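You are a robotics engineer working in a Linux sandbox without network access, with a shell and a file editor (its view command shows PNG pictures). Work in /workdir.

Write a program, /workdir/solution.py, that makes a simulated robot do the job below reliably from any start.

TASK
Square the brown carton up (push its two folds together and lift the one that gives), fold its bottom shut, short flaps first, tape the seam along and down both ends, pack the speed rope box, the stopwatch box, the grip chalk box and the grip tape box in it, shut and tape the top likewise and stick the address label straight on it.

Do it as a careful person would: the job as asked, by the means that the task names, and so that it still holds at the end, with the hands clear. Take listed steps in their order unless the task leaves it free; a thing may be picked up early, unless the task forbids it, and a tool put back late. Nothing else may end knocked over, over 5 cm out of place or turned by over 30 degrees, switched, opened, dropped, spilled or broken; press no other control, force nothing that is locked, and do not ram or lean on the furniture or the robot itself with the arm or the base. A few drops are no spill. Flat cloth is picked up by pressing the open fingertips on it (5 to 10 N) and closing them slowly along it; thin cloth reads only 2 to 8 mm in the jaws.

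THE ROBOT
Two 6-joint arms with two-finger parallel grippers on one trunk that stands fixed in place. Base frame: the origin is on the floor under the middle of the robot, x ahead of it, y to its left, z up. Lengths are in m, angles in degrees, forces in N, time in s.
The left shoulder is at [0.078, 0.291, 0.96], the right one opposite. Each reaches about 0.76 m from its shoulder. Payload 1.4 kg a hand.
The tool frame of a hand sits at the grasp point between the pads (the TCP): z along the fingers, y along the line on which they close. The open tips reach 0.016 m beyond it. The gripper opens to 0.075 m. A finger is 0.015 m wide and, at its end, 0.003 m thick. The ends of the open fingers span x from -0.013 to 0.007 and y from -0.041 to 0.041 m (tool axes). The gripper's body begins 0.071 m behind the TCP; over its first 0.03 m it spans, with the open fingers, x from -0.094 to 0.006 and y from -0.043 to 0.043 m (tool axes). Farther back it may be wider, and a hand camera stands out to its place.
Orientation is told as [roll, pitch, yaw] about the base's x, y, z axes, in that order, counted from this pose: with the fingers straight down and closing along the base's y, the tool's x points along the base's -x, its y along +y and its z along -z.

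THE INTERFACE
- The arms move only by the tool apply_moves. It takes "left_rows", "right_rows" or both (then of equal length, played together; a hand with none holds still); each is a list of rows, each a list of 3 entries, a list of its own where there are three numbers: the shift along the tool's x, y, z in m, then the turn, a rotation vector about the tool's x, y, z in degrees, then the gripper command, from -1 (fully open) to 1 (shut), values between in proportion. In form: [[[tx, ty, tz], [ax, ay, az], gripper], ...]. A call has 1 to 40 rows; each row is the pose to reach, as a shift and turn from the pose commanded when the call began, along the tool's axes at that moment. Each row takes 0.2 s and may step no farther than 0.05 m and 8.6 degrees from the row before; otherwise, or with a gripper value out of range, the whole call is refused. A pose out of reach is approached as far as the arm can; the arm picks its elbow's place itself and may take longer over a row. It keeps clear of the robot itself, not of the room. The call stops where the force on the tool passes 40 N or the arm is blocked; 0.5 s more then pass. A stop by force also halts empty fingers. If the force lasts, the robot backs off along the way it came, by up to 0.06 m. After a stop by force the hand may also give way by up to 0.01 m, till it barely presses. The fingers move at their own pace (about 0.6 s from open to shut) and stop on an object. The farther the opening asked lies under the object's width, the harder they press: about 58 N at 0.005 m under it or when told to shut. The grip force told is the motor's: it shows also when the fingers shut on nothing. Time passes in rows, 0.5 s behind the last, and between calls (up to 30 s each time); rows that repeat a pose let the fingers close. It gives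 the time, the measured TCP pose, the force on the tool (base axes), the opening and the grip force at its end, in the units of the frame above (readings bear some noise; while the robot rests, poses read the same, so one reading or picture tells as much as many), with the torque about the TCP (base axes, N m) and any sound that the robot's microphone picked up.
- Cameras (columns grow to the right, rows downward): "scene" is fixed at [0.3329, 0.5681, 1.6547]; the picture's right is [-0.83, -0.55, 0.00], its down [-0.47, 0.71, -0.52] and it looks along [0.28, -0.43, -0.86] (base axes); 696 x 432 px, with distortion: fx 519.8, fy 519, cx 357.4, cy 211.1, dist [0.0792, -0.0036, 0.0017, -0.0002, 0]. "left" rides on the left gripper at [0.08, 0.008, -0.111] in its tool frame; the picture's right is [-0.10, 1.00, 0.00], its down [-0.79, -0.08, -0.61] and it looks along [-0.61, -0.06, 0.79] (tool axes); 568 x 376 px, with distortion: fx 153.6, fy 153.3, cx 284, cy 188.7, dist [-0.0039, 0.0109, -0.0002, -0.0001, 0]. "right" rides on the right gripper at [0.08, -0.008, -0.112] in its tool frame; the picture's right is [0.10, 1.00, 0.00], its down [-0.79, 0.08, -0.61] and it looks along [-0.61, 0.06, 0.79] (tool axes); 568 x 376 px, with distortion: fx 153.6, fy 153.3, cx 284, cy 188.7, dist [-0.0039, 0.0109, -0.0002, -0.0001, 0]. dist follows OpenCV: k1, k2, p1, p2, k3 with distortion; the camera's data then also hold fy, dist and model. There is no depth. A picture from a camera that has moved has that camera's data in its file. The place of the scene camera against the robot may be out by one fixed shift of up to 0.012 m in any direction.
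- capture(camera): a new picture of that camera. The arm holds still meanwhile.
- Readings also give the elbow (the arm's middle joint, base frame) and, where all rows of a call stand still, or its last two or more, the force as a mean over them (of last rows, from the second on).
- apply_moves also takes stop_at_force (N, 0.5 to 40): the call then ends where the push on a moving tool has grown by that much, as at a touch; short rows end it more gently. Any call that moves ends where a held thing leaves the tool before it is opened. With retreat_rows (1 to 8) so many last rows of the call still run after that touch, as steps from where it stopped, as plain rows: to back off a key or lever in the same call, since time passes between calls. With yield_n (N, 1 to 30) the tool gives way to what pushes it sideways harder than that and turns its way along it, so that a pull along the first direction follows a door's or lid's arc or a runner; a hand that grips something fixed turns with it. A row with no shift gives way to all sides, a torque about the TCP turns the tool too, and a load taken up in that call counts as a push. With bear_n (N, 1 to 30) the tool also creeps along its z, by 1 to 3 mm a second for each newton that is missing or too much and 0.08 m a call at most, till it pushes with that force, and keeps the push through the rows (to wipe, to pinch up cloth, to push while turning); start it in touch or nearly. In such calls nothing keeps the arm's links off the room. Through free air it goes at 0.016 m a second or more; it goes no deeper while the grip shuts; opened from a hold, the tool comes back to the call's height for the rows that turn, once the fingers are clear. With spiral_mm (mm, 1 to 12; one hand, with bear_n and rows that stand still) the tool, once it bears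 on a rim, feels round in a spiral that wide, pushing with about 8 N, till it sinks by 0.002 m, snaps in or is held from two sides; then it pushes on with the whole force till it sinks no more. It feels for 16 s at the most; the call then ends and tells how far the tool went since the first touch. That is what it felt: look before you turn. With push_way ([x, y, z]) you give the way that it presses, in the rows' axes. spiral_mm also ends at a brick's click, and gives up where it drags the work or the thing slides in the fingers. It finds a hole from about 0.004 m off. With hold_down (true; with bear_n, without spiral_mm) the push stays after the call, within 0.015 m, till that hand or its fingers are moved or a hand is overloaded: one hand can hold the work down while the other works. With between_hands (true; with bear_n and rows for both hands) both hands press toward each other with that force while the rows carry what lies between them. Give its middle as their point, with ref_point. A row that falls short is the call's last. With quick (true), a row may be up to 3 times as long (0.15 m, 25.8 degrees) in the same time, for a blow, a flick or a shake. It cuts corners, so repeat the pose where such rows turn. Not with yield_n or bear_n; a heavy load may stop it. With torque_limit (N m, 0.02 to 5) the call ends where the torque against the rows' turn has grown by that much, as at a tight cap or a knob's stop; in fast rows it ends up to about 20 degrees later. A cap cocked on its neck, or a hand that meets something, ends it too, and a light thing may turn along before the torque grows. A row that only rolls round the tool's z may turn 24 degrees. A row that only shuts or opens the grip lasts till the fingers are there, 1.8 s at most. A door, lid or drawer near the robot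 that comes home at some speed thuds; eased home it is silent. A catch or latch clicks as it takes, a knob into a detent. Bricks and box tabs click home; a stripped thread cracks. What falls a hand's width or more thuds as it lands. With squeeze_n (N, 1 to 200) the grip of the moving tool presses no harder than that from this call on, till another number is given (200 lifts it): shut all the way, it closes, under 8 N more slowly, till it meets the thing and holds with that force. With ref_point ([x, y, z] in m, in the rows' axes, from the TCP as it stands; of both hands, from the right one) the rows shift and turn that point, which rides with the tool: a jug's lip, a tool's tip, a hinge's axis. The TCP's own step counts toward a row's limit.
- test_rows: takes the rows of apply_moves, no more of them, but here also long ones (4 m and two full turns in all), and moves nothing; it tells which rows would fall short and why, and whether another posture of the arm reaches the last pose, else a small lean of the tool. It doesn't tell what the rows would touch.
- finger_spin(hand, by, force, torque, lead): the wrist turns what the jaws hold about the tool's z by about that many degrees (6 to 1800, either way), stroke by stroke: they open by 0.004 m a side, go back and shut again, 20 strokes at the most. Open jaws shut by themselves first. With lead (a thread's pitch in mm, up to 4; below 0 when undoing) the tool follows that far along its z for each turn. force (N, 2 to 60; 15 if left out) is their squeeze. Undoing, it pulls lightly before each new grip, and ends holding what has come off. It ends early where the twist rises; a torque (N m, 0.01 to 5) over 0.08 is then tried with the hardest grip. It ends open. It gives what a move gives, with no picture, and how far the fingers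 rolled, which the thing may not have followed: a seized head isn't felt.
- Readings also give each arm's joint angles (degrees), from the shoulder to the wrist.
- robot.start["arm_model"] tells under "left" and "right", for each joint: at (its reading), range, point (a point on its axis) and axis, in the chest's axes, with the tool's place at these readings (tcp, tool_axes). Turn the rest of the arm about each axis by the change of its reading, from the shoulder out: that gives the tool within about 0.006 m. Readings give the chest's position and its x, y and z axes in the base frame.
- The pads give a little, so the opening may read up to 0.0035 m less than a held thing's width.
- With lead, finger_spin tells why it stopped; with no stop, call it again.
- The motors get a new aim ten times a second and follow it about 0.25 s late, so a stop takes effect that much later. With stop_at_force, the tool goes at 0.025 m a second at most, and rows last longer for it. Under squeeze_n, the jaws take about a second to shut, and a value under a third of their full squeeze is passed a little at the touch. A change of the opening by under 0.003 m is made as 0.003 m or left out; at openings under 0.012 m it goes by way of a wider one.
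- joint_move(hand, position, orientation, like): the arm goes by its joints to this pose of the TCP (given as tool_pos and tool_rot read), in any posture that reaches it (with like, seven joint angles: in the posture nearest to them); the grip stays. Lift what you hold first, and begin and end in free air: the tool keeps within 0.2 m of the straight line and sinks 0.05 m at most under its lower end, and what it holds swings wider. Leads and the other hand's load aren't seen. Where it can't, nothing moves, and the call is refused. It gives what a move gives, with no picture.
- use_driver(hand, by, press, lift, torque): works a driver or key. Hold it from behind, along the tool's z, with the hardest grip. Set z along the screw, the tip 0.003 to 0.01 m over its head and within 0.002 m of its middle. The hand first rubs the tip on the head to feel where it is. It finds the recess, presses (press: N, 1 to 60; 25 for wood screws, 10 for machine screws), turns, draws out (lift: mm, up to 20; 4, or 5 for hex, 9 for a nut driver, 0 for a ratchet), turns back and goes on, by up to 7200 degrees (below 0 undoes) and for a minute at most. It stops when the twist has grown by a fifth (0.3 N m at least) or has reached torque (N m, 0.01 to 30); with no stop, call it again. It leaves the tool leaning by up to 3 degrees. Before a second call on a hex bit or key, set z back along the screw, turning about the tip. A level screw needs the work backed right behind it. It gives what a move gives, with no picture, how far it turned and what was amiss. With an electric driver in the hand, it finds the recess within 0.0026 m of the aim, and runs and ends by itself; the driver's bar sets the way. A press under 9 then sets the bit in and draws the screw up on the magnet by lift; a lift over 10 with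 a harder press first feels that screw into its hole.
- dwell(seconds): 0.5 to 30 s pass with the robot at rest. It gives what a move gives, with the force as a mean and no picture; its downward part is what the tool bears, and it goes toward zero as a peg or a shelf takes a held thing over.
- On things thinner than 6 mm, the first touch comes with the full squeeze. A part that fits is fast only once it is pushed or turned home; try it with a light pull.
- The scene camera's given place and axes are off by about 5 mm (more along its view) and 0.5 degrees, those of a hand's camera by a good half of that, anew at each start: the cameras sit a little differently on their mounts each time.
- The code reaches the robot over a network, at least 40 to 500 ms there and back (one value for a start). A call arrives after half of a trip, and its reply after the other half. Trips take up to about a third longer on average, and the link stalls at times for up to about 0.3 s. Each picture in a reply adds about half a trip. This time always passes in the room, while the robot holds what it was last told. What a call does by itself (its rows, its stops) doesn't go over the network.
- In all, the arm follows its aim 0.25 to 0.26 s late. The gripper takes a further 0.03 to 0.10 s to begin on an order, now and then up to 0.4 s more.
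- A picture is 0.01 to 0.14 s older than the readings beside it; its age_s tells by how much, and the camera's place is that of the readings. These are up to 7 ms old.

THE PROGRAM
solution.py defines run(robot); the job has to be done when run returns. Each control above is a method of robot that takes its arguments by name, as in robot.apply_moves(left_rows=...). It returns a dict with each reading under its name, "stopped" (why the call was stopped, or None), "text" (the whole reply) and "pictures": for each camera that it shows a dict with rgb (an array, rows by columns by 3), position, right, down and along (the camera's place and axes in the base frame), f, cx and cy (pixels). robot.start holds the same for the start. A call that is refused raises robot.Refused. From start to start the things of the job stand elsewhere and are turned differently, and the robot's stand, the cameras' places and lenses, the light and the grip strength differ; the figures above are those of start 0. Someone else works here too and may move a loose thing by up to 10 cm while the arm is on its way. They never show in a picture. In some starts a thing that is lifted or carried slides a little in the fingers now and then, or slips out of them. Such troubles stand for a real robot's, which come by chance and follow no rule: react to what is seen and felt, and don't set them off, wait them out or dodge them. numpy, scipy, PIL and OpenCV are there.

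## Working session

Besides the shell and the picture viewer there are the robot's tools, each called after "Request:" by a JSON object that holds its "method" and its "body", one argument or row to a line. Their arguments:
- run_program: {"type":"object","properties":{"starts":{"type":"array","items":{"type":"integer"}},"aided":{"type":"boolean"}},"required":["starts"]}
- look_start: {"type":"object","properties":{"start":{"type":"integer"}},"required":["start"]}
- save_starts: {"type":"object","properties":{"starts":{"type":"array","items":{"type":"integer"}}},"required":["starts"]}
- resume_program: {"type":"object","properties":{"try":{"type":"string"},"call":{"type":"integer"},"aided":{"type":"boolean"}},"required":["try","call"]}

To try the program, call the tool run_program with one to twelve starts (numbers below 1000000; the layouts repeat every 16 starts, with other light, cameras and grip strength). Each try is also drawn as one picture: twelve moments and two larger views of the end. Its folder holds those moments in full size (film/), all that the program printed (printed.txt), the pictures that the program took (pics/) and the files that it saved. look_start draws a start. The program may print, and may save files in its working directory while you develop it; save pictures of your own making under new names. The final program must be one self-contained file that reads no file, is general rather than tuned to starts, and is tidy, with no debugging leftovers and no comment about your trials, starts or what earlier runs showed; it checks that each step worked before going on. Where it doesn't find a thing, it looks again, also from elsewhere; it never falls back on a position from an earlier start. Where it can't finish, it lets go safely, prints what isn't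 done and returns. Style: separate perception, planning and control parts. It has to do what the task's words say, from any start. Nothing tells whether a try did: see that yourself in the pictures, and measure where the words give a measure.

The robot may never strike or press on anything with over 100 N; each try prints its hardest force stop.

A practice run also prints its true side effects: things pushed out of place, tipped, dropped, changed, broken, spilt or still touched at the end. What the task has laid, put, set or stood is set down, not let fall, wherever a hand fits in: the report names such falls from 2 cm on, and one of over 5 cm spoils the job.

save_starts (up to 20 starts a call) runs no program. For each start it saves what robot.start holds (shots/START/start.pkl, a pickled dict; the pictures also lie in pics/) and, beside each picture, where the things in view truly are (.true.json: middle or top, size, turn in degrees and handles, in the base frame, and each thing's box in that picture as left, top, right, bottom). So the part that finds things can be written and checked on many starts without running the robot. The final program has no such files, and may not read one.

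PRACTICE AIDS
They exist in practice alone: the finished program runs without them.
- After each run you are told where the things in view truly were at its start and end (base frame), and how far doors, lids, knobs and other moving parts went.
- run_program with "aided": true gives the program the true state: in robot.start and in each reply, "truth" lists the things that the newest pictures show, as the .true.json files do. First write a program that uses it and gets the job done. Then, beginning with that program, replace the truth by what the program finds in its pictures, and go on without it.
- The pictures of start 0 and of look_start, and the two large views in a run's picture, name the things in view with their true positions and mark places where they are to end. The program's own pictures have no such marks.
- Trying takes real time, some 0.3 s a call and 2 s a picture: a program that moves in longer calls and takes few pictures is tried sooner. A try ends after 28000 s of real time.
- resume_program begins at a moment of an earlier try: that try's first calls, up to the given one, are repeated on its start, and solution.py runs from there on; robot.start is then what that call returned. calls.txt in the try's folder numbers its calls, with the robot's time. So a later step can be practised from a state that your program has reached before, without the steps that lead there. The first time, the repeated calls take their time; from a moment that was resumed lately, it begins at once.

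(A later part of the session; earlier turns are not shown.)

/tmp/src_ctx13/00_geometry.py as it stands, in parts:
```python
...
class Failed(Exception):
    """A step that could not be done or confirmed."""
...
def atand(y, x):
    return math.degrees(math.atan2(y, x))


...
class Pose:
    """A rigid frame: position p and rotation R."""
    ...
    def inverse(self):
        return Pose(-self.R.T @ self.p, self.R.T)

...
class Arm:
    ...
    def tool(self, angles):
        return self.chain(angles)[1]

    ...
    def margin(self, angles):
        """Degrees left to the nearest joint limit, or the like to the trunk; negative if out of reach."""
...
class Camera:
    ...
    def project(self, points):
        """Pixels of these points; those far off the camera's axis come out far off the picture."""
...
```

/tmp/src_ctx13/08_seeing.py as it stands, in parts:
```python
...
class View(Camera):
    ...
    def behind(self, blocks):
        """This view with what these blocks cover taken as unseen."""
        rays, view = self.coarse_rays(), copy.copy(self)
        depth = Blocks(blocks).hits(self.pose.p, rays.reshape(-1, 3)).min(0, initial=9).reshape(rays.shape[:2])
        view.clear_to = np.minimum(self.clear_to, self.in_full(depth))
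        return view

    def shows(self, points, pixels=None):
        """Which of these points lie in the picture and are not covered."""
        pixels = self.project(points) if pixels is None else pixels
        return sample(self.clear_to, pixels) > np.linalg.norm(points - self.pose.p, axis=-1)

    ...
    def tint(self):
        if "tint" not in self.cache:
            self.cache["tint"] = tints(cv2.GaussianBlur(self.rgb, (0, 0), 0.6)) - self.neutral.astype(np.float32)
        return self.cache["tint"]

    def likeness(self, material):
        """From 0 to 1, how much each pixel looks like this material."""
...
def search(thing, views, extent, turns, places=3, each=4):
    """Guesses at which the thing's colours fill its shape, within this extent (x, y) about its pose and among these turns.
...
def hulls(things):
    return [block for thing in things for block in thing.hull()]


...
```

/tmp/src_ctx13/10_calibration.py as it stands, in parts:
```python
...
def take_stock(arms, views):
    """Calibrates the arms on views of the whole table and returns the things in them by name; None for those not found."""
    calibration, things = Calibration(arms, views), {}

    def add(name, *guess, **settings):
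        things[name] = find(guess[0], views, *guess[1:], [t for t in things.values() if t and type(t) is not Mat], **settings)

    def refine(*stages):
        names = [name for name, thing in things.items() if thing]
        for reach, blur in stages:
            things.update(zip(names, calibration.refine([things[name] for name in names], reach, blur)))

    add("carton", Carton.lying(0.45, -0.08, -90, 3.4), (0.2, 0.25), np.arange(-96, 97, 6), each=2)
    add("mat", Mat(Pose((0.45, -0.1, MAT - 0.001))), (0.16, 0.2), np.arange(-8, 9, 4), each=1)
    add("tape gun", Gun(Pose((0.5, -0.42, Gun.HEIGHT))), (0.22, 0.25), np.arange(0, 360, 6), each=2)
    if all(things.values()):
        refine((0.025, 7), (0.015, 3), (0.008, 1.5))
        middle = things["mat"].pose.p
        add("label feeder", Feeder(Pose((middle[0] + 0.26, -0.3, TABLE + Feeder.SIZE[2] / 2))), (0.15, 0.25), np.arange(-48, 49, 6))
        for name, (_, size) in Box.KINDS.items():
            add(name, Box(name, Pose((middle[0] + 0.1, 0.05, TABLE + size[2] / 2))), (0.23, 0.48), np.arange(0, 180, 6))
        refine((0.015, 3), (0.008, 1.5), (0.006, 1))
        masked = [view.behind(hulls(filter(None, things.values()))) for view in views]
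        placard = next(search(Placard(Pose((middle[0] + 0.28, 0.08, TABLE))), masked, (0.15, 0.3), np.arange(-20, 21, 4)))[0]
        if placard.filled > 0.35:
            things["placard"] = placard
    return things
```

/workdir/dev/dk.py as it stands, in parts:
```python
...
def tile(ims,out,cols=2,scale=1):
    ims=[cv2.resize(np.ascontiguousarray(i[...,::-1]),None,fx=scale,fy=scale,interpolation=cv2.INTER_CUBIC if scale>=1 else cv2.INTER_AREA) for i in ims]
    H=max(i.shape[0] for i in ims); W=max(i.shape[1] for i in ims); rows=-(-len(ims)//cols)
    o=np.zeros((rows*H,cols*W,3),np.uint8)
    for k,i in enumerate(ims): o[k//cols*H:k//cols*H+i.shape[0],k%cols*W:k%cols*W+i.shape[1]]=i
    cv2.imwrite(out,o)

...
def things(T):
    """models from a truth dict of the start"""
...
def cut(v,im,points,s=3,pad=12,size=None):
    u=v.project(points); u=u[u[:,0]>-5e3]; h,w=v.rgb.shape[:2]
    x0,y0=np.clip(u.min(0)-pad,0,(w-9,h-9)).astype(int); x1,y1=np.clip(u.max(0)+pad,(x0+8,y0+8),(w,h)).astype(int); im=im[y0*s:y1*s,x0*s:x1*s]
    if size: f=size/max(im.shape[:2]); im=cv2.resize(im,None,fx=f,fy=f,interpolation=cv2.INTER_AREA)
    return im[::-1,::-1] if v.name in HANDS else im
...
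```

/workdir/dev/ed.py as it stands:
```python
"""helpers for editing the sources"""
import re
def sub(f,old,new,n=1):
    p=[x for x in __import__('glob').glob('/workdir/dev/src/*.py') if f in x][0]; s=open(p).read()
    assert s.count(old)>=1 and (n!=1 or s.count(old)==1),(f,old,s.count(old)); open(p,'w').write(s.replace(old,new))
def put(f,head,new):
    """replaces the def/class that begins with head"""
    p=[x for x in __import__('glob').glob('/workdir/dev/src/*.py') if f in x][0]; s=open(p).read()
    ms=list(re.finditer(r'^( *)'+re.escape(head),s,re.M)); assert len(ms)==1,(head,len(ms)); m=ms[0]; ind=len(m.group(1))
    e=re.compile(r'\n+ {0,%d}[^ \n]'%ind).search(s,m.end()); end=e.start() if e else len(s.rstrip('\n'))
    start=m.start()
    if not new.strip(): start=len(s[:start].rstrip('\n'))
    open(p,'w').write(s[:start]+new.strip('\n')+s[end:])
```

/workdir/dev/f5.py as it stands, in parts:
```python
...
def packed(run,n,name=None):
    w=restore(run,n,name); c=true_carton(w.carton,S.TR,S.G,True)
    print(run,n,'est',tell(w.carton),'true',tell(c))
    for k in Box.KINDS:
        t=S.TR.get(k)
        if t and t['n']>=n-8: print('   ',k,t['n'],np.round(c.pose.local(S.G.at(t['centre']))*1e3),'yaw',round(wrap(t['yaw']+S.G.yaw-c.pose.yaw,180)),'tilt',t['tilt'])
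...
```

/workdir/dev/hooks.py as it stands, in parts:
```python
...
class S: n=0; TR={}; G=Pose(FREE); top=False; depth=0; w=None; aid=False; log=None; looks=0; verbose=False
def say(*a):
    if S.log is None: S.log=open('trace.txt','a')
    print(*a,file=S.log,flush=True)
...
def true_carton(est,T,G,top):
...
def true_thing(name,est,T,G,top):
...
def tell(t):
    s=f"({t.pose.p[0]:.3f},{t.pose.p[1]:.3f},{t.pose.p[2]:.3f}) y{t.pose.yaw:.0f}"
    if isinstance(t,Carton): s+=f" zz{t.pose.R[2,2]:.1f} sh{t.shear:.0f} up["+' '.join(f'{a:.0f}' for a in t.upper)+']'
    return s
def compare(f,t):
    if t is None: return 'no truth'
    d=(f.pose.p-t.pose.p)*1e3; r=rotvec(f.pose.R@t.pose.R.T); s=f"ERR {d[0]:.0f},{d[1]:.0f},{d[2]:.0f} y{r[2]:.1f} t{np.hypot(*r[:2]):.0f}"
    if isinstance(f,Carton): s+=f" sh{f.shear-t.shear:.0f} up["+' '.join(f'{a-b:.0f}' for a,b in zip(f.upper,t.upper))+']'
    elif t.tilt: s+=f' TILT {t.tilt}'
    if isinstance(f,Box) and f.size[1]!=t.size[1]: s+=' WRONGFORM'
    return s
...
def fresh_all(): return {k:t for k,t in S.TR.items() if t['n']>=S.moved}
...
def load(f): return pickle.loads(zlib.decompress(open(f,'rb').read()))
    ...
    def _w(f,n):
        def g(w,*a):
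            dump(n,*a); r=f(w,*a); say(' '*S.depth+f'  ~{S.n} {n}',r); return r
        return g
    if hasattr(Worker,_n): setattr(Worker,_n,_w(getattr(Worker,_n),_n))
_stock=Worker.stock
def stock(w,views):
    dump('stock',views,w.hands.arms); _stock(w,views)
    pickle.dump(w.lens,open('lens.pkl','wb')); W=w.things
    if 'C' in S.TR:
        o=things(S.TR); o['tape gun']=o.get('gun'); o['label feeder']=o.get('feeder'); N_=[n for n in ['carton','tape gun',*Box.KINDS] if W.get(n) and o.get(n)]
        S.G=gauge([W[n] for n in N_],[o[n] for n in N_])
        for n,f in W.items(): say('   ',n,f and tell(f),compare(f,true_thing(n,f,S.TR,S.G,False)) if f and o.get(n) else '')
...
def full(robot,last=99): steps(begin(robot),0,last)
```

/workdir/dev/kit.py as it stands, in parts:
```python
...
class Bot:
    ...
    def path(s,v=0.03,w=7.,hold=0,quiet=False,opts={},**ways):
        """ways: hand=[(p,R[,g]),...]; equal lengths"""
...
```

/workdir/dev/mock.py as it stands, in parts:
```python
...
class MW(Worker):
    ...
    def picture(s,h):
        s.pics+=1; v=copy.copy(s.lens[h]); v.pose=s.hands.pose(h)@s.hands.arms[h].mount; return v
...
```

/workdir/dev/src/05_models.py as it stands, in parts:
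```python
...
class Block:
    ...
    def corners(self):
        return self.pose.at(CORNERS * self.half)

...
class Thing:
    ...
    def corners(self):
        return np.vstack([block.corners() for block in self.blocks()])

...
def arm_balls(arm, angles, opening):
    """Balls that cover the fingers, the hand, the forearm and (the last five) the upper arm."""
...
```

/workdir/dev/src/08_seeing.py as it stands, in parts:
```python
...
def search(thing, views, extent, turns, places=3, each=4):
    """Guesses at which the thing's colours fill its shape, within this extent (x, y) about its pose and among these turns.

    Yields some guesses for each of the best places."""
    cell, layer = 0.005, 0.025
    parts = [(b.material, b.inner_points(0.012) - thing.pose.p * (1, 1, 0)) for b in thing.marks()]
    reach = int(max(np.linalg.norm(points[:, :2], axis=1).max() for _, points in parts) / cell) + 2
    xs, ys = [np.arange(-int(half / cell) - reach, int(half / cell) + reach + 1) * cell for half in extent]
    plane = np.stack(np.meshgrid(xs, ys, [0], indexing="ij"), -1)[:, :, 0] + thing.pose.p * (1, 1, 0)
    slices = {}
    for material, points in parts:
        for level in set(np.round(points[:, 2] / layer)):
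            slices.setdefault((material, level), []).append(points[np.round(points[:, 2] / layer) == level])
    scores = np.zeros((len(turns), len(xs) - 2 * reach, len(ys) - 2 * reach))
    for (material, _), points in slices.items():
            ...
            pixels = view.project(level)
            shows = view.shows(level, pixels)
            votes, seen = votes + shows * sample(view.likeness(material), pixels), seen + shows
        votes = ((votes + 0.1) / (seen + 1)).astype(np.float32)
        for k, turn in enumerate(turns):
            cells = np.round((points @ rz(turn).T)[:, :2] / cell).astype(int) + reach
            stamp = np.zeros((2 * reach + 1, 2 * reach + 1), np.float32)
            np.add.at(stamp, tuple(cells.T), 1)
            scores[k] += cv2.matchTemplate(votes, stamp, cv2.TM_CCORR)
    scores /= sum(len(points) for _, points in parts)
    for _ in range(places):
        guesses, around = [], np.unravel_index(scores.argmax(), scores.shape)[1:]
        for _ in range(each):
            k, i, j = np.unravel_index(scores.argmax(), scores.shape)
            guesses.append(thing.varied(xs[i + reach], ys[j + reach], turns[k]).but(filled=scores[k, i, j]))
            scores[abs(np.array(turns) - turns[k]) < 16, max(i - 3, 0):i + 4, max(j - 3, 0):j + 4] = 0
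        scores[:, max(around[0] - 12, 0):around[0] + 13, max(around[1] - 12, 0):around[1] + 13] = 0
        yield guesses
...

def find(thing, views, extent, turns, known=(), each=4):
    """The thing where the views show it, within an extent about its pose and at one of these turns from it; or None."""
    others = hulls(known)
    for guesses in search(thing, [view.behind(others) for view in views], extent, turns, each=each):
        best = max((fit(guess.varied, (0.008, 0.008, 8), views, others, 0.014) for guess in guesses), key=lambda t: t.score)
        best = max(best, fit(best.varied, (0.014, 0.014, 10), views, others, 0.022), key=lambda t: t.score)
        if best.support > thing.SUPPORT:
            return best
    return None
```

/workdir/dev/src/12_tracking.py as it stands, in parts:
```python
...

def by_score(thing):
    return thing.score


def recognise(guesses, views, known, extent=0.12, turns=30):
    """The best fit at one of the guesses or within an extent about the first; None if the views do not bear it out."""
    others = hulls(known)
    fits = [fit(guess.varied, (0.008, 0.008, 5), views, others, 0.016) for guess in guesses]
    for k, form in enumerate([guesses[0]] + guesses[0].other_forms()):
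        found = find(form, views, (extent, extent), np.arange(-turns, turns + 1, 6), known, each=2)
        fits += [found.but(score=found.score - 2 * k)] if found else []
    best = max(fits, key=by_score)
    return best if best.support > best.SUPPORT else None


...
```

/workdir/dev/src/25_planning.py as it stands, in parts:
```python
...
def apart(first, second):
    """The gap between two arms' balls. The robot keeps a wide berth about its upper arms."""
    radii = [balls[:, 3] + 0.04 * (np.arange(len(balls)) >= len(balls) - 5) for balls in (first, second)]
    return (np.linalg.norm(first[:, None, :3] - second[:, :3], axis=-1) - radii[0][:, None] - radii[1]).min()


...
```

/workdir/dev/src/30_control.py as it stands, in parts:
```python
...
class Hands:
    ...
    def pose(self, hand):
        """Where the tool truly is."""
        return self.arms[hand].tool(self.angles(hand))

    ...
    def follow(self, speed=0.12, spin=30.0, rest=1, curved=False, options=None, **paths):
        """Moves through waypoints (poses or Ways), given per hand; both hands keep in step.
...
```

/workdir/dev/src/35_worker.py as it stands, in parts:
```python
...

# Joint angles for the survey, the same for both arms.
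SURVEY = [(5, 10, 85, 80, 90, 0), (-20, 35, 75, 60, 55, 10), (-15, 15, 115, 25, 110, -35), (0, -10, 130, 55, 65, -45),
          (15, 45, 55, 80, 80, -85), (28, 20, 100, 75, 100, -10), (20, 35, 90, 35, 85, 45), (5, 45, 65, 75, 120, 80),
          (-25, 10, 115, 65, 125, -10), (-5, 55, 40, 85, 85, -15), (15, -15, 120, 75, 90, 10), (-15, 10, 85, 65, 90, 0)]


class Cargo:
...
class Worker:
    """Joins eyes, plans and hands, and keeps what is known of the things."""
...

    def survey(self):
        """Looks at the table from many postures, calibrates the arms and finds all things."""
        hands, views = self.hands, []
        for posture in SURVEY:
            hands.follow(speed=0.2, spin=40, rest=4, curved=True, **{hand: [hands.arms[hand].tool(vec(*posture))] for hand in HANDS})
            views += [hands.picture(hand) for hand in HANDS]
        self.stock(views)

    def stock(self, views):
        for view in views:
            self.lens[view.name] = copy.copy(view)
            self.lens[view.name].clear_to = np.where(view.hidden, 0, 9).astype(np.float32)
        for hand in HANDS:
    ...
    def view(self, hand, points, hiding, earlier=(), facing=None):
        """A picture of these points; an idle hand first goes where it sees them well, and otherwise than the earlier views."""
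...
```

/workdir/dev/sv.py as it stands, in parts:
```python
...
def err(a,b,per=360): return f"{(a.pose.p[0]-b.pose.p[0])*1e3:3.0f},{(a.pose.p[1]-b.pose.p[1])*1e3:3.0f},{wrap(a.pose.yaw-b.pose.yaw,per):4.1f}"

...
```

```bash
cd /workdir/dev; sed -n '1,/^def take_stock/p' src/10_calibration.py; cat b5.py lk.py; ls ../runs/102*/looks/*stock* ../runs/101*/looks/*stock*; head -12 ../runs/102_start10/trace.txt
```

```text
# =====================================================================================
# Perception: calibration of the arms from what their cameras see
# =====================================================================================

def gripper_mask(view, arm, opening):
    """True on the pixels of a hand camera that the hand itself covers."""
    camera = copy.copy(view)
    camera.pose = arm.mount
    mask = np.zeros(view.rgb.shape[:2], np.uint8)
    solids = [[(x, y, z) for x in (-0.09, -0.002) for y in (-0.05, 0.05) for z in (-0.072, -0.1)],
              [(x, y, z) for x in (-0.075, -0.012) for y in (-0.032, 0.032) for z in (-0.09, -0.16)]]
    for s in (-1, 1):
        inner = s * opening / 2
        solids.append([(x, inner + s * y, 0.017) for x in (-0.008, 0.008) for y in (0, 0.004)]
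                      + [(x, inner + s * y, -0.072) for x in (-0.07, 0.002) for y in (0, 0.028)])
    for solid in solids:
        cv2.fillConvexPoly(mask, cv2.convexHull(np.round(camera.project(np.array(solid))).astype(np.int32)), 1)
    return cv2.dilate(mask, np.ones((5, 5), np.uint8)) > 0


def find_features(view):
    """Bearings and descriptors of a picture's SIFT features."""
    gray = cv2.cvtColor(view.rgb, cv2.COLOR_RGB2GRAY)
    sift = cv2.SIFT_create(1200, 4, 0.015, 10, 1.2, True)
    points, descriptors = sift.detectAndCompute(gray, (~view.hidden).astype(np.uint8))
    if len(points) < 10:
        return np.zeros((0, 3)), np.zeros((0, 128), np.float32)
    return view.bearings([k.pt for k in points]), np.sqrt(descriptors / descriptors.sum(1, keepdims=True))


def match_features(views, most=60):
    """Rows of (view, view, bearing, bearing) for the features that two pictures share."""
    features = [find_features(view) for view in views]
    rng = np.random.default_rng(0)
    rows = []
    for i, (rays_i, descriptors_i) in enumerate(features):
        for j, (rays_j, descriptors_j) in enumerate(features[:i]):
            if min(len(rays_i), len(rays_j)) == 0 or views[i].pose.gap(views[j].pose)[0] < 0.03:
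                continue
            likeness = descriptors_i @ descriptors_j.T
            a, b = np.arange(len(rays_i)), likeness.argmax(1)
            mutual = likeness.argmax(0)[b] == a
            best = likeness[a, b]
            likeness[a, b] = 0
            a = a[mutual & (1 - best < 0.55 * (1 - likeness.max(1)))]
            if len(a) >= 8:
                rows += [(i, j, *rays_i[k], *rays_j[b[k]]) for k in rng.permutation(a)[:most]]
    return np.array(rows).reshape(-1, 8)


class Calibration:
    """The joint offsets, arm bases and camera mounts under which all pictures agree with each other and with the things' shapes."""

    ARM_SPREAD = [0.7, 0.8, 0.8, 2.0, 2.5, 2.5] + [0.002] * 3 + [0.25] * 3 + [0.002, 0.002, 0.004, 0.4, 0.5]
    VIEW_SPREAD = [0.0006] * 3 + [0.12] * 3
    THING_SPREAD = (0.03, 0.03, 6.0)

    def __init__(self, arms, views):
        self.arms, self.views, self.matches = arms, views, match_features(views)
        self.own = len(self.ARM_SPREAD)
        self.spread = np.r_[self.ARM_SPREAD * 2, self.VIEW_SPREAD * len(views)]
        self.x = np.zeros(len(self.spread))
        self.advance(0)
        for scale in np.r_[np.geomspace(0.06, 0.003, 12), [0.003] * 3]:
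            normal, gradient = self.feature_equations(self.camera_motions(), scale)
            self.advance(np.linalg.solve(normal, gradient))

    def unknowns(self, k):
        first = self.own * HANDS.index(self.views[k].name)
        return np.r_[first:first + self.own, 2 * self.own + 6 * k + np.arange(6)]

    def camera(self, k, own):
        """The pose of a view's camera, its mount and its arm's base, under these values of its unknowns."""
        view = self.views[k]
        arm = self.arms[view.name]
        mount = Pose(arm.nominal_mount.p + own[6:9], rotation(own[9:12]) @ arm.nominal_mount.R)
        base = arm.nominal_base @ Pose(own[12:15], rotation((own[15], own[16], 0)))
        pose = arm.chain(view.angles + own[:6], base)[1] @ mount
        return Pose(pose.p + own[-6:-3], rotation(own[-3:]) @ pose.R), mount, base

    def advance(self, step):
        self.x += step
        for k, view in enumerate(self.views):
            arm, own = self.arms[view.name], (self.x * self.spread)[self.unknowns(k)]
            view.pose, arm.mount, arm.base = self.camera(k, own)
            arm.offsets = own[:6]

    def camera_motions(self):
        """How each camera shifts and turns with each unknown."""
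        motions = np.zeros((len(self.views), 6, len(self.x)))
        for k, view in enumerate(self.views):
            unknowns = self.unknowns(k)
            own, here = (self.x * self.spread)[unknowns], self.camera(k, (self.x * self.spread)[unknowns])[0]
            for n, step in zip(unknowns, np.diag(0.01 * self.spread[unknowns])):
                moved = self.camera(k, own + step)[0]
                motions[k, :, n] = 100 * np.r_[moved.p - here.p, cv2.Rodrigues(moved.R @ here.R.T)[0][:, 0]]
        return motions

    def feature_equations(self, motions, scale):
        """Normal equations that make the rays of matched features meet and keep the unknowns small."""
        first, second = self.matches[:, :2].astype(int).T
        p, R = np.array([view.pose.p for view in self.views]), np.array([view.pose.R for view in self.views])
        a = np.einsum("nij,nj->ni", R[first], self.matches[:, 2:5])
        b = np.einsum("nij,nj->ni", R[second], self.matches[:, 5:8])
        base = p[second] - p[first]
        normal, at_a, at_b = np.cross(a, b), np.cross(b, base), np.cross(base, a)
        size = np.sqrt((at_a ** 2).sum(1) + (at_b ** 2).sum(1))
        error = (normal * base).sum(1) / size
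        along = normal - base * ((normal * base).sum(1) / (base ** 2).sum(1))[:, None]
        J = np.zeros((len(error), len(self.views), 6))
        J[np.arange(len(error)), first] = np.hstack([-along, np.cross(a, at_a)]) / size[:, None]
        J[np.arange(len(error)), second] = np.hstack([along, np.cross(b, at_b)]) / size[:, None]
        J = J.reshape(len(error), -1) @ motions.reshape(-1, len(self.x))
        weight = 1 / (1 + (error / scale) ** 2) ** 2 / (2 * scale) ** 2
        return J.T @ (J * weight[:, None]) + np.eye(len(self.x)), -J.T @ (weight * error) - self.x

    def refine(self, things, reach, blur):
        """Adjusts the arms and the things together, by the things' edges. Returns the things."""
        motions, size = self.camera_motions(), len(self.x)
        rows, edges = [], []
        for n, thing in enumerate(things):
            blocks, others = thing.blocks(), [b for other in things if other is not thing for b in other.blocks()]
            shifts = [(all_lines(thing.varied(*step).blocks()) - all_lines(blocks)) * 100 for step in np.diag(self.THING_SPREAD) / 100]
            for view, motion in zip(self.views, motions):
                e = Edges(view, blocks, others, reach)
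                J = np.zeros((len(e.line), size + 3 * len(things)))
                J[:, :size] = -np.hstack([e.gradient, np.cross(e.points - view.pose.p, e.gradient)]) @ motion
                J[:, size + 3 * n:size + 3 * n + 3] = np.stack([(e.gradient * e.on(shift)).sum(1) for shift in shifts], 1)
                rows.append(J), edges.append(e)
        J, offsets, weights = np.vstack(rows), np.vstack([e.offsets for e in edges]), np.vstack([e.weights for e in edges])
        normal, gradient, step = np.eye(J.shape[1]), np.zeros(J.shape[1]), np.zeros(J.shape[1])
        normal[:size, :size], gradient[:size] = self.feature_equations(motions, 0.002 * blur + 0.001)
        for width in np.geomspace(blur, max(0.8, blur / 3), 8):
            matched, drawn = match_edges(J @ step, offsets, weights, width)
            weight = matched / (matched + 0.15) / width ** 2 / 3
            step = np.linalg.solve(normal + J.T @ (J * weight[:, None]), gradient + J.T @ (weight * drawn))
        self.advance(step[:size])
        self.support = np.minimum(matched, 1).mean()
        return [thing.varied(*change) for thing, change in zip(things, step[size:].reshape(-1, 3) * self.THING_SPREAD)]


def take_stock(arms, views):
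from sv import *
for k in eval(sys.argv[1]):
    V,arms,T=raw(k); o=things(T); t0=time.time(); s=f'{k:2}'; W=take_stock(arms,V); o['tape gun']=o['gun']; o['label feeder']=o['feeder']
    N_=[n for n in ['carton','tape gun',*Box.KINDS] if W.get(n)]; G=gauge([W[n] for n in N_],[o[n] for n in N_]); o={n:t.but(pose=G@t.pose) for n,t in o.items()}
    for n,f in W.items(): s+=' |'+(' none' if f is None else err(f,o[n],180 if "box" in n else 360) if n in o else f'{n[0]} {f.pose.yaw-G.yaw:4.1f}')
    print(s,round(time.time()-t0),flush=True)
    for v in V: v.cache={}
    pickle.dump((V,arms,T,W,G),open(f'/workdir/dev/cal/sw{k}.pkl','wb'))
"""lk.py run n [n..]: draws the true (green) and the found (yellow) thing in the views of a look"""
from hooks import *
def get(run,n,kind='id'): return load(sorted(glob.glob(f'/workdir/runs/{run}*/looks/{n:04}_{kind}.pkl'))[-1])
def complete(t,g):
    if t is not None and isinstance(t,Carton): t=t.but(upper=tuple(b if np.isnan(a) else a for a,b in zip(t.upper,g.upper)),lower=tuple(b if np.isnan(a) else a for a,b in zip(t.lower,g.lower)))
    return t
if __name__=='__main__':
    ims=[]
    for n in map(int,sys.argv[2:]):
        (name,guesses,views,known,*a),T,G,top=get(sys.argv[1],n)
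        f=_f=sys.modules['hooks']._identify(None,name,guesses,views,known,*a); t=complete(true_thing(name,f or guesses[0],T,G,top),guesses[0])
        print(n,name,f and (tell(f),round(f.support,2),compare(f,t)),t and tell(t))
        for v in views[-2:]:
            im=cv2.resize(v.rgb,None,fx=3,fy=3,interpolation=cv2.INTER_CUBIC)
            if f: draw(v,f.blocks(),im)
            elif t: draw(v,t.blocks(),im,col=(0,255,0))
            ims.append(cut(v,im,(t or f or guesses[0]).corners(),size=480))
    tile(ims,'/workdir/v/a.png',min(len(ims),4 if len(ims)>6 else 3 if len(ims)>4 else 2))
../runs/101_start0/looks/0036_stock.pkl
../runs/101_start1/looks/0036_stock.pkl
../runs/102_start10/looks/0036_stock.pkl
../runs/102_start2/looks/0036_stock.pkl
../runs/102_start4/looks/0036_stock.pkl
../runs/102_start5/looks/0036_stock.pkl
../runs/102_start6/looks/0036_stock.pkl
../runs/102_start7/looks/0036_stock.pkl
../runs/102_start8/looks/0036_stock.pkl
../runs/102_start9/looks/0036_stock.pkl
0 0s survey
    carton (0.429,-0.136,0.729) y-92 zz0.0 sh3 up[0 0 0 0] ERR 1,1,0 y-0.2 t1 sh0 up[0 0 0 0]
    mat (0.492,-0.113,0.721) y1 
    tape gun (0.589,-0.495,0.749) y5 ERR 0,1,0 y0.1 t0
    label feeder (0.787,-0.318,0.756) y-26 ERR -3,-1,-0 y-0.6 t0
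    speed rope box None 
    grip chalk box (0.571,0.149,0.738) y-177 ERR -0,-1,0 y-0.6 t0
    grip tape box (0.690,-0.054,0.737) y68 ERR -2,-1,0 y-0.6 t0
    stopwatch box None 
    placard (0.782,-0.005,0.720) y8 no truth
36 50s square_up
 36 50s drag_flat (0.444,-0.121,0.729) y-81 zz0.0 sh3 up[0 0 0 0]
```

```bash
cd /workdir/dev; export OMP_NUM_THREADS=1 OPENBLAS_NUM_THREADS=1; cat sv.py; sed -n '/^def draw/,/^def things/p' dk.py | head -50; (python b5.py 'range(8)' > /tmp/a.txt & python b5.py 'range(8,16)' > /tmp/b.txt; wait; cat /tmp/a.txt /tmp/b.txt | sed 's/  */ /g')
```

```text
import sys; sys.path.insert(0,'/workdir/dev')
from dk import *
def raw(k):
    V,arms,T=pickle.load(open(f'/workdir/runs/{"078" if k<8 else "079"}_start{k}/survey.pkl','rb')); V=V[:24]
    for h in HANDS: m=arms[h].mount; arms[h]=Arm(h); arms[h].mount=arms[h].nominal_mount=m
    for v in V: v.angles=v.joints-Arm.FLEX*arms[v.name].weight(v.joints)
    for i,v in enumerate(V):
        v.cache={}; o=V[i^1]; own=arm_balls(arms[v.name],v.joints,0.075); oth=arm_balls(arms[o.name],o.joints,0.075)
        v.mark_robot(np.vstack([own[-11:],oth]))
    for h in HANDS:
        n=np.median(np.vstack([v.table_tints() for v in V if v.name==h]),0)
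        for v in V:
            if v.name==h: v.balance(n)
    return V,arms,T
def calibrated(k,redo=False):
    f=f'/tmp/sv{k}.pkl'
    if redo or not os.path.exists(f):
        V,arms,T=raw(k); t=time.time(); n=calibrate_arms(arms,V)
        pickle.dump((V,arms,T),open(f,'wb'))
    return pickle.load(open(f,'rb'))
def err(a,b,per=360): return f"{(a.pose.p[0]-b.pose.p[0])*1e3:3.0f},{(a.pose.p[1]-b.pose.p[1])*1e3:3.0f},{wrap(a.pose.yaw-b.pose.yaw,per):4.1f}"

def gauge(W,o):
    """rigid map from the truth's frame into the program's, from things found (list) and true (list)"""
    a=np.array([t.pose.p[:2] for t in o]); b=np.array([t.pose.p[:2] for t in W]); w=np.ones(len(a))
    for _ in range(12):
        ma,mb=w@a/w.sum(),w@b/w.sum(); A_,B_=a-ma,b-mb; yaw=atand(w@(A_[:,0]*B_[:,1]-A_[:,1]*B_[:,0]),w@(A_*B_).sum(1))
        G=Pose((*(mb-rz(yaw)[:2,:2]@ma),0),rz(yaw)); w=1/(1+(np.linalg.norm(G.at(np.c_[a,0*a[:,0]])[:,:2]-b,axis=1)/0.003)**2)
    return G
def draw(v,blocks,im=None,s=3,col=(255,255,0)):
    if im is None: im=cv2.resize(v.rgb,None,fx=s,fy=s,interpolation=cv2.INTER_CUBIC)
    BB=Blocks(blocks)
    for b in blocks:
        for a,e in b.lines():
            P=a+np.linspace(0,1,max(2,int(np.linalg.norm(e-a)/0.006)))[:,None]*(e-a); d=P-v.pose.p; n=np.linalg.norm(d,axis=1)
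            for u in v.project(P)[BB.hits(v.pose.p,d/n[:,None]).min(0)>n-0.001]: cv2.circle(im,(int(round((u[0]+0.5)*s-0.5)),int(round((u[1]+0.5)*s-0.5))),1,col,-1)
    return im
def cut(v,im,points,s=3,pad=12,size=None):
    u=v.project(points); u=u[u[:,0]>-5e3]; h,w=v.rgb.shape[:2]
    x0,y0=np.clip(u.min(0)-pad,0,(w-9,h-9)).astype(int); x1,y1=np.clip(u.max(0)+pad,(x0+8,y0+8),(w,h)).astype(int); im=im[y0*s:y1*s,x0*s:x1*s]
    if size: f=size/max(im.shape[:2]); im=cv2.resize(im,None,fx=f,fy=f,interpolation=cv2.INTER_AREA)
    return im[::-1,::-1] if v.name in HANDS else im
def plot(sets,xr,yr,size=600,step=0.5):
    im=np.full((size,size,3),255,np.uint8); f=lambda x,y:(((x-xr[0])/(xr[1]-xr[0])*size),((yr[1]-y)/(yr[1]-yr[0])*size))
    for x in np.arange(np.ceil(xr[0]/step)*step,xr[1],step): u=int(f(x,0)[0]); cv2.line(im,(u,0),(u,size),(215,215,215)); cv2.putText(im,f'{x:.1f}',(u,size-3),0,0.35,(0,0,0))
    for y in np.arange(np.ceil(yr[0]/step)*step,yr[1],step): u=int(f(0,y)[1]); cv2.line(im,(0,u),(size,u),(215,215,215)); cv2.putText(im,f'{y:.1f}',(0,u),0,0.35,(0,0,0))
    for x,y,c in sets:
        u,w=f(np.asarray(x),np.asarray(y)); ok=(u>=0)&(u<size)&(w>=0)&(w<size); im[w[ok].astype(int),u[ok].astype(int)]=c
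    return im

 0 | -1, 1,-0.5 |m -0.1 | 1, 1, 0.3 | -1, 0, 0.4 | 0, -1, 0.2 | -1, -0,-1.0 | 0, 0,-0.2 | -0, -0,-0.0 |p 0.9 17
 1 | -1, 1,-0.5 |m 0.1 | 1, -0,-0.1 | -1, -1,-0.6 | 0, 1,-0.3 | -0, 0,-0.0 | -1, -1, 0.2 | 0, 0,-0.0 |p 5.3 16
 2 | 0, 0,-0.0 |m 0.1 | 0, 0, 0.2 | -1, -1,-0.7 | 0, 0, 0.0 | -0, 0,-0.1 | 0, -0, 0.3 | -0, -0, 0.2 |p -0.1 16
 3 | 1, 0, 0.3 |m -0.1 | 0, -1,-0.2 | -2, -1,-0.7 | -0, 0,-0.0 |-13, -8,87.2 | -0, 0,-0.4 | -0, 0,-0.0 |p 3.9 16
 4 | -0, 1, 0.2 |m 0.0 | 0, -0,-0.0 | -1, -1,-0.9 | -0, -0, 0.0 | 0, -0,-0.2 | -0, -1,-1.0 | 0, -0, 0.4 | -3, 1,-1.2 17
 5 | 1, 1,-0.2 |m 0.0 | -0, 1, 0.1 | 0, -1,-0.3 | -0, -0,-0.0 | -0, -0,-0.1 | 0, -0, 0.6 | 0, -0, 0.2 | -3, 7,-2.3 16
 6 | -1, 0,-0.6 |m 0.0 | 1, 1, 0.2 | -0, -1,-0.4 | 1, -0,-0.7 | 0, 0,-0.0 | -0, -1,-0.1 | -0, -0,-0.3 | -2, 4,-1.9 16
 7 | 0, 0,-0.0 |m 0.1 | 0, 0,-0.2 | -0, -1, 0.1 | -0, 0,-0.3 | 0, 0,-0.2 | -0, -0,-0.2 | 0, -1,-0.5 | -1, -0,-0.0 17
 8 | -0, 1, 0.0 |m -0.0 | 0, 0, 0.4 | 2, -0, 0.3 | 0, -0,-0.3 | -1, -1,-0.7 | 1, -0,-0.2 | 0, 0,-0.9 | 7, 5, 2.4 17
 9 | 1, 0,-0.2 |m -0.0 | -0, 0,-0.1 | -1, -1, 0.1 | 0, 0, 0.2 | 0, -0,-0.1 | -1, -1,-0.4 | -1, 0,-0.1 | 1, 0,-0.5 17
10 | 2, 1, 0.2 |m -0.2 | 0, 0, 0.1 | -2, -1,-0.5 | -0, 0,-0.4 | -0, -1,-0.4 | -1, -1,-0.8 | none | 10, 4, 0.6 17
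11 | 0, 0, 0.4 |m 0.0 | 0, 1,-0.6 | -1, -1,-0.4 | none | -0, -1,-0.7 | -1, -0,-0.4 | -0, 0, 0.0 |p 0.9 17
12 | -0, 1,-0.5 |m 0.4 | -0, -1, 0.4 | 1, 1,-0.2 | 0, 0, 0.4 | 0, 0, 0.4 | 0, 1,-0.2 | -0, -1, 0.0 |p -6.5 17
13 | -1, 0,-0.5 |m -0.0 | 0, 0,-0.0 | -0, -2,-0.2 | 0, 0,-0.7 | 0, -0,-0.3 | 0, -0,-0.4 | -0, 0,-1.2 | -1, -4, 2.5 17
14 | -0, 1, 0.1 |m -0.1 | 0, -0,-0.0 | -2, -1,-0.0 | -0, 1, 0.3 | 0, -1,-0.2 | -0, -1,-0.4 | -0, 0, 0.4 |p 4.9 16
15 | -1, 1,-0.3 |m 0.2 | 0, -0, 0.7 | -1, -1, 0.2 | -0, -0, 0.4 | 0, -0, 0.4 | 0, 0,-0.1 | 0, -0,-0.3 |p 0.9 17
```

```bash
cd /workdir/dev; export OMP_NUM_THREADS=1 OPENBLAS_NUM_THREADS=1; cat > g5.py <<'E'
from sv import *
ims=[]
for k,n in ((10,'stopwatch box'),(11,'speed rope box'),(3,'grip chalk box')):
    V,arms,T,W,G=pickle.load(open(f'cal/sw{k}.pkl','rb')); o=things(T); t=o[n].but(pose=G@o[n].pose)
    known=[x for m,x in W.items() if x and m not in(n,'mat','placard')]
    f=fit(t.varied,(0.008,0.008,8),V,hulls(known),0.014); print(k,n,t.pose.p,'at truth',err(f,t),round(f.support,2),round(f.score),f.pieces)
    mid=W['mat'].pose.p; g=Box(n,Pose((mid[0]+0.1,0.05,t.pose.p[2])))
    for gs in search(g,[v.behind(hulls(known)) for v in V],(0.23,0.48),np.arange(0,180,6)):
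        print('   ',[(err(x,t,180),round(x.filled,2),round(ff.support,2),round(ff.score)) for x in gs[:3] for ff in [fit(x.varied,(0.008,0.008,8),V,hulls(known),0.014)]])
    vs=sorted([v for v in V if v.shows(t.pose.p[None]+0.02*Z)[0]],key=lambda v:np.linalg.norm(v.pose.p-t.pose.p))[:3]
    for v in vs:
        ims.append(cut(v,cv2.resize(v.rgb,None,fx=3,fy=3,interpolation=cv2.INTER_CUBIC),t.corners(),size=250))
        L=(v.likeness(t.colour)*255).astype(np.uint8); ims.append(cut(v,cv2.resize(np.dstack([L]*3),None,fx=3,fy=3),t.corners(),size=250))
        u=v.project(t.pose.at(vec(0.3,0.3,0.5)*t.size)[None])[0].astype(int); tt=v.tint()[u[1],u[0]]; print('      ',v.name,v.rgb[u[1],u[0]],round(atand(tt[1],tt[0])),round(float(np.hypot(*tt[:2])),2),round(float(tt[2]),2))
tile(ims,'/workdir/v/a.png',6)
E
python g5.py
```

```text
10 stopwatch box [0.611 0.293 0.734] at truth   0, -1,-0.7 0.47 65 232
    [('-19,237,-37.4', np.float64(0.73), np.float64(0.09), -8), ('-14,237,-55.4', np.float64(0.73), np.float64(0.08), -9), (' -4,237,-85.4', np.float64(0.73), np.float64(0.08), -10)]
    [(' 46,237,-7.4', np.float64(0.68), np.float64(0.05), -11), (' 46,237,22.6', np.float64(0.68), np.float64(0.04), -13), (' 46,237, 4.6', np.float64(0.67), np.float64(0.05), -12)]
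    [(' 51,132, 4.6', np.float64(0.66), np.float64(0.17), 4), (' 46,137,-7.4', np.float64(0.66), np.float64(0.1), -4), (' 66,147,70.6', np.float64(0.66), np.float64(0.09), -6)]
       left [253 255 255] 55 0.04 0.11
       left [100 172 253] 140 0.62 -0.33
       left [134 189 246] 136 0.4 -0.21
11 speed rope box [0.514 0.323 0.738] at truth   0, -0,-0.6 0.5 95 326
    [(' -4,-353,-38.1', np.float64(0.64), np.float64(0.13), -7), ('-14,-348,-56.1', np.float64(0.64), np.float64(0.09), -14), ('-24,-343,-38.1', np.float64(0.64), np.float64(0.1), -11)]
    [('-49,-478,-62.1', np.float64(0.64), np.float64(0.03), -28), ('-39,-418,-68.1', np.float64(0.64), np.float64(0.04), -25), ('-69,-298,39.9', np.float64(0.64), np.float64(0.08), -14)]
    [('-69,-293,51.9', np.float64(0.64), np.float64(0.08), -14), ('-69,-318,21.9', np.float64(0.64), np.float64(0.04), -20), ('-69,-328, 3.9', np.float64(0.64), np.float64(0.06), -19)]
       left [253 229 167] -59 0.32 0.11
       left [254 239 184] -62 0.26 0.14
       left [255 232 183] -53 0.25 0.26
3 grip chalk box [ 0.707 -0.03   0.738] at truth  -0,  0,-0.3 0.49 30 109
    [('-11,-10,-20.1', np.float64(0.56), np.float64(0.31), 15), ('-16,-10,-44.1', np.float64(0.56), np.float64(0.26), 11), ('-16,  0,81.9', np.float64(0.55), np.float64(0.27), 13)]
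    [('-16, 55,-62.1', np.float64(0.19), np.float64(0.12), -3), ('-16, 55,75.9', np.float64(0.18), np.float64(0.09), -5), (' 54,-15,-8.1', np.float64(0.18), np.float64(0.14), 0)]
    [(' 54,-15, 9.9', np.float64(0.18), np.float64(0.15), 2), (' 54,-10,15.9', np.float64(0.17), np.float64(0.17), 3), ('-346, 60,-74.1', np.float64(0.17), np.float64(0.12), -2)]
       left [ 59 144  93] -151 0.84 -0.55
       right [140 176 159] -147 0.16 0.12
       left [ 68 136  97] -150 0.58 -0.51
```

View /workdir/v/a.png

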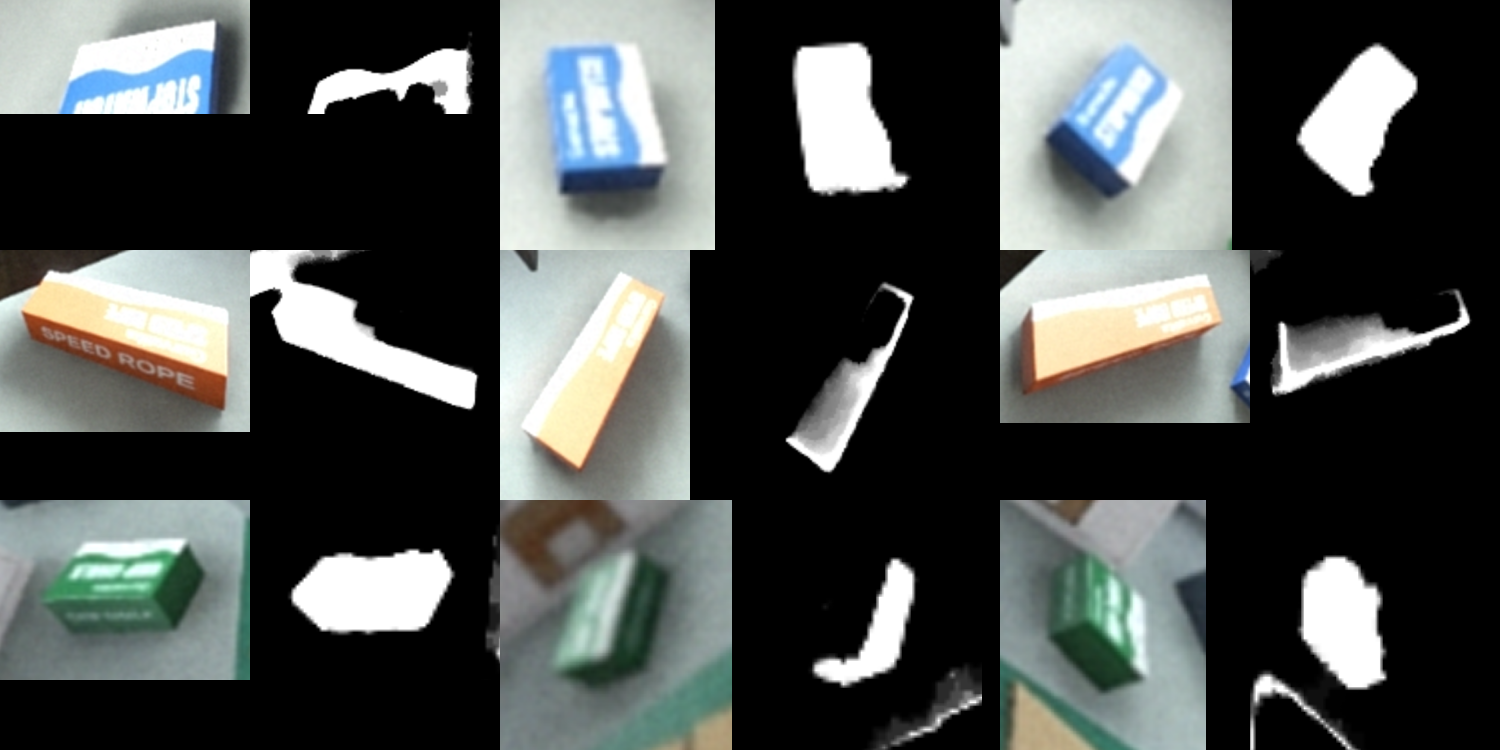

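```bash
cd /workdir/dev; export OMP_NUM_THREADS=1 OPENBLAS_NUM_THREADS=1; cat > e1.py <<'E'
from ed import *
sub('08_',"""            scores[k] += cv2.matchTemplate(votes, stamp, cv2.TM_CCORR)
""","""            ring = np.subtract(*[cv2.dilate(np.sign(stamp), np.ones((size, size))) for size in (11, 7)])
            scores[k] += cv2.matchTemplate(votes, stamp - ring * np.float32(0.5 * len(points) / ring.sum()), cv2.TM_CCORR)
""")
sub('08_',"for _, points in parts) / cell) + 2","for _, points in parts) / cell) + 7")
sub('08_','''"""Guesses at which the thing's colours fill its shape, within this extent (x, y) about its pose and among these turns.''',
'''"""Guesses at which the thing's colours fill its shape and end there, within an extent (x, y) about its pose and among these turns.''')
put('08_','def find(','''def by_score(thing):
    return thing.score


def find(thing, views, extent, turns, known=(), each=4):
    """The thing where the views show it, within an extent about its pose and at one of these turns from it; or None."""
    others, fits = hulls(known), []
    for guesses in search(thing, [view.behind(others) for view in views], extent, turns, each=each):
        fits += [fit(guess.varied, (0.011, 0.011, 9), views, others, 0.02) for guess in guesses]
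        fits += [fit(max(fits, key=by_score).varied, (0.011, 0.011, 9), views, others, 0.016)]
        if max(fits, key=by_score).support > 1.3 * thing.SUPPORT:
            break
    best = max(fits, key=by_score)
    return best if best.support > thing.SUPPORT else None''')
put('12_','def by_score(','')
E
python e1.py; head -12 src/12_tracking.py; sed -i 's/if placard.filled > 0.35:/if print(round(placard.filled,2),end=" ") or placard.filled > 0.2:/' src/10_calibration.py; (python b5.py 'range(8)' > /tmp/a.txt & python b5.py 'range(8,16)' > /tmp/b.txt; wait; cat /tmp/a.txt /tmp/b.txt | sed 's/  */ /g'); sed -i 's/print(round(placard.filled,2),end=" ") or //' src/10_calibration.py
```

```text
# =====================================================================================
# Perception: following the things through the job
# =====================================================================================


def recognise(guesses, views, known, extent=0.12, turns=30):
    """The best fit at one of the guesses or within an extent about the first; None if the views do not bear it out."""
    others = hulls(known)
    fits = [fit(guess.varied, (0.008, 0.008, 5), views, others, 0.016) for guess in guesses]
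    for k, form in enumerate([guesses[0]] + guesses[0].other_forms()):
0.54 0 | -1, 1,-0.5 |m -0.1 | 1, 1, 0.3 | -1, 0, 0.4 | 0, -1, 0.2 | -1, -0,-0.9 | 0, 0,-0.2 | -0, -0,-0.1 |p 0.9 17
0.49 1 | -1, 1,-0.5 |m 0.1 | 1, -0,-0.1 | -1, -1,-0.6 | 0, 1,-0.3 | -0, 0,-0.0 | -1, -1, 0.2 | 0, 0,-0.0 |p 1.3 17
0.54 2 | 0, 0,-0.0 |m 0.1 | 0, 0, 0.3 | -1, -1,-0.7 | 0, 0, 0.0 | -0, 0,-0.0 | 0, -0, 0.5 | -0, -0, 0.3 |p -0.1 17
0.43 3 | 0, 0, 0.3 |m -0.1 | -0, -1,-0.2 | -2, -1,-0.7 | -0, 0,-0.0 | -0, -0,-0.5 | 0, -0,-0.4 | -0, 0,-0.0 |p 3.8 17
0.51 4 | -0, 1, 0.2 |m 0.0 | 0, -0,-0.0 | -1, -1,-0.9 | -1, -0, 0.0 | 0, -0,-0.1 | -0, -1,-1.0 | 0, -0, 0.2 | -8, 1,-1.2 16
0.53 5 | 1, 1,-0.2 |m 0.0 | -1, 0, 0.1 | 0, -1,-0.2 | -0, -0,-0.0 | -0, -0,-0.0 | 0, -0, 0.6 | 0, -0, 0.2 | -3, 7,-2.3 17
0.45 6 | -1, 0,-0.6 |m 0.0 | 1, 1, 0.2 | -0, -1,-0.4 | 1, -0,-0.7 | 0, 0,-0.0 | -0, -1,-0.1 | -0, -0,-0.3 | -2, 4,-1.9 16
0.56 7 | 0, 0,-0.0 |m 0.1 | 0, 0,-0.2 | -0, -1, 0.1 | -0, 0,-0.3 | 0, 0,-0.2 | -0, -0,-0.1 | 0, -1,-0.7 | -6, -5,-0.0 17
0.54 8 | -0, 1, 0.0 |m -0.0 | 0, 0, 0.4 | 2, -0, 0.3 | 0, -0,-0.3 | -1, -1,-0.7 | 1, -0,-0.2 | 0, 0,-1.0 | 7, 5, 2.4 17
0.49 9 | 1, 0,-0.2 |m -0.0 | -0, 0,-0.1 | -1, -1, 0.0 | 0, 0, 0.2 | 0, -0,-0.2 | -1, -1,-0.5 | -1, 0,-0.2 | -4, 0,-0.5 17
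0.48 10 | 2, 1, 0.3 |m -0.1 | 0, 0, 0.1 | -2, -1,-0.4 | -1, 0,-0.4 | -0, -0,-0.3 | -1, -1,-0.8 | 1, -1,-0.3 | 10, 5, 0.7 17
0.55 11 | 0, 0, 0.4 |m 0.1 | 0, 1,-0.6 | -1, -0,-0.3 | 0, -0,-0.6 | -0, -1,-0.7 | -1, -0,-0.3 | 0, 0, 0.2 |p 0.9 16
0.53 12 | -0, 1,-0.5 |m 0.4 | -0, -1, 0.3 | 1, 1,-0.2 | 0, 0, 0.4 | 0, 0, 0.4 | 0, 0,-0.3 | -0, -1, 0.0 |p -6.5 16
0.57 13 | -1, 0,-0.5 |m -0.0 | 0, 0, 0.0 | -0, -2,-0.2 | 0, 0,-0.7 | 0, -0,-0.3 | 0, -0,-0.4 | -0, -0,-1.2 | -1, -4, 2.5 17
0.52 14 | -0, 1, 0.1 |m -0.1 | 0, -0,-0.0 | -2, -1,-0.0 | -0, 1, 0.3 | 0, -1,-0.2 | -0, -1,-0.4 | -0, 0, 0.3 |p 8.9 16
0.51 15 | -1, 1,-0.3 |m 0.2 | 0, -0, 0.8 | -1, -1, 0.2 | -0, -0, 0.4 | 0, -0, 0.4 | 0, 0,-0.1 | 0, -0,-0.3 |p 0.9 17
```

```bash
cd /workdir/dev; export OMP_NUM_THREADS=1 OPENBLAS_NUM_THREADS=1; cat > e1.py <<'E'
from ed import *
sub('10_','placard.filled > 0.2:','placard.filled > 0.25:')
put('35_','def survey(','''    def survey(self):
        """Looks at the table from many postures, calibrates the arms and finds all things; looks again while one is missing."""
        hands, views = self.hands, []
        for change in SURVEY_CHANGES:
            for posture in np.add(SURVEY, change):
                hands.follow(speed=0.2, spin=40, rest=4, curved=True, **{hand: [hands.arms[hand].tool(posture)] for hand in HANDS})
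                views += [hands.picture(hand) for hand in HANDS]
            self.stock(views)
            missing = [name for name in ("carton", "mat", "tape gun", "label feeder", *Box.KINDS) if not self.things.get(name)]
            if not missing:
                return
        raise Failed(f"the {missing[0]} is nowhere to be seen")''')
sub('35_','''(-15, 10, 85, 65, 90, 0)]
''','''(-15, 10, 85, 65, 90, 0)]
SURVEY_CHANGES = [(0, 0, 0, 0, 0, 0), (-5, -3, -3, 4, -8, 12), (-2, -5, 0, -6, 8, -12)]
''')
sub('35_',"# Joint angles for the survey, the same for both arms.","# Joint angles for the survey, the same for both arms, and what is added to them from round to round.")
s=open('hooks.py').read()
s=s.replace("_stock=Worker.stock\n","""_inside=Worker.judge_inside
def true_contents(carton,packed,T,G,top):
    c=true_carton(carton,T,G,top); c=carton if c is None else c; out={}
    for n,b in packed.items():
        t=true_thing(n,b.but(pose=c.pose@b.pose),T,G,top); out[n]=t and t.but(pose=c.pose.inverse()@t.pose)
    return out
def judge_inside(w,carton,views,packed):
    r=_inside(w,carton,views,packed); t=true_contents(carton,packed,fresh_all(),S.G,S.top)
    for n in r: say(' '*S.depth+'     ',n,tell(r[n]),t[n] and compare(r[n],t[n]),t[n] and tell(t[n]))
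    return {n:t[n] or r[n] for n in r} if S.aid else r
Worker.judge_inside=judge_inside
_stock=Worker.stock
""").replace("say(' '*S.depth+f'  ~{S.n} {n}',r); return r","say(' '*S.depth+f'  ~{S.n} {n}','' if type(r) is dict else r); return r")
open('hooks.py','w').write(s)
E
python e1.py; cat > g6.py <<'E'
from dk import *
A={h:Arm(h) for h in HANDS}
for ch in SURVEY_CHANGES:
    Q=np.add(SURVEY,ch); Q=np.vstack([np.linspace(a,b,6) for a,b in zip(np.vstack([SURVEY[-1],Q]),Q)])
    B=[[arm_balls(A[h],q,0.075) for h in HANDS] for q in Q]
    print(min((b[0][:33,2]-b[0][:33,3]).min() for b in B),min(apart(*b) for b in B),min(A[h].margin(q) for q in Q for h in HANDS),max((b[0][:,0]+b[0][:,3]).max() for b in B))
E
python g6.py; python mock.py '[2]'; cat > ../solution.py <<'E'
import sys; sys.path.insert(0,'/workdir/dev')
from hooks import *
S.aid=True
def run(robot): full(robot)
E
```

```text
0.8237984766853282 0.11062469932205851 3.0 0.6111653727154934
0.865142518279263 0.12084200475764695 -1.0 0.5951051789051591
0.8676065157341213 0.16395650619183327 9.0 0.6176404272388926
== 2 ok calls 474 rows 5244 pics 103 22s
   
   take_label:798 label feeder r -29
```

```bash
cd /workdir/dev; export OMP_NUM_THREADS=1 OPENBLAS_NUM_THREADS=1; sed -i 's/(-5, -3, -3, 4, -8, 12)/(3, -3, -3, 4, -8, 12)/' src/35_worker.py; python g6.py
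```

```text
0.8237984766853282 0.11062469932205851 3.0 0.6111653727154934
0.865142518279263 0.02246934055983072 -1.0 0.6022544179883971
0.8676065157341213 0.16395650619183327 9.0 0.6176404272388926
```

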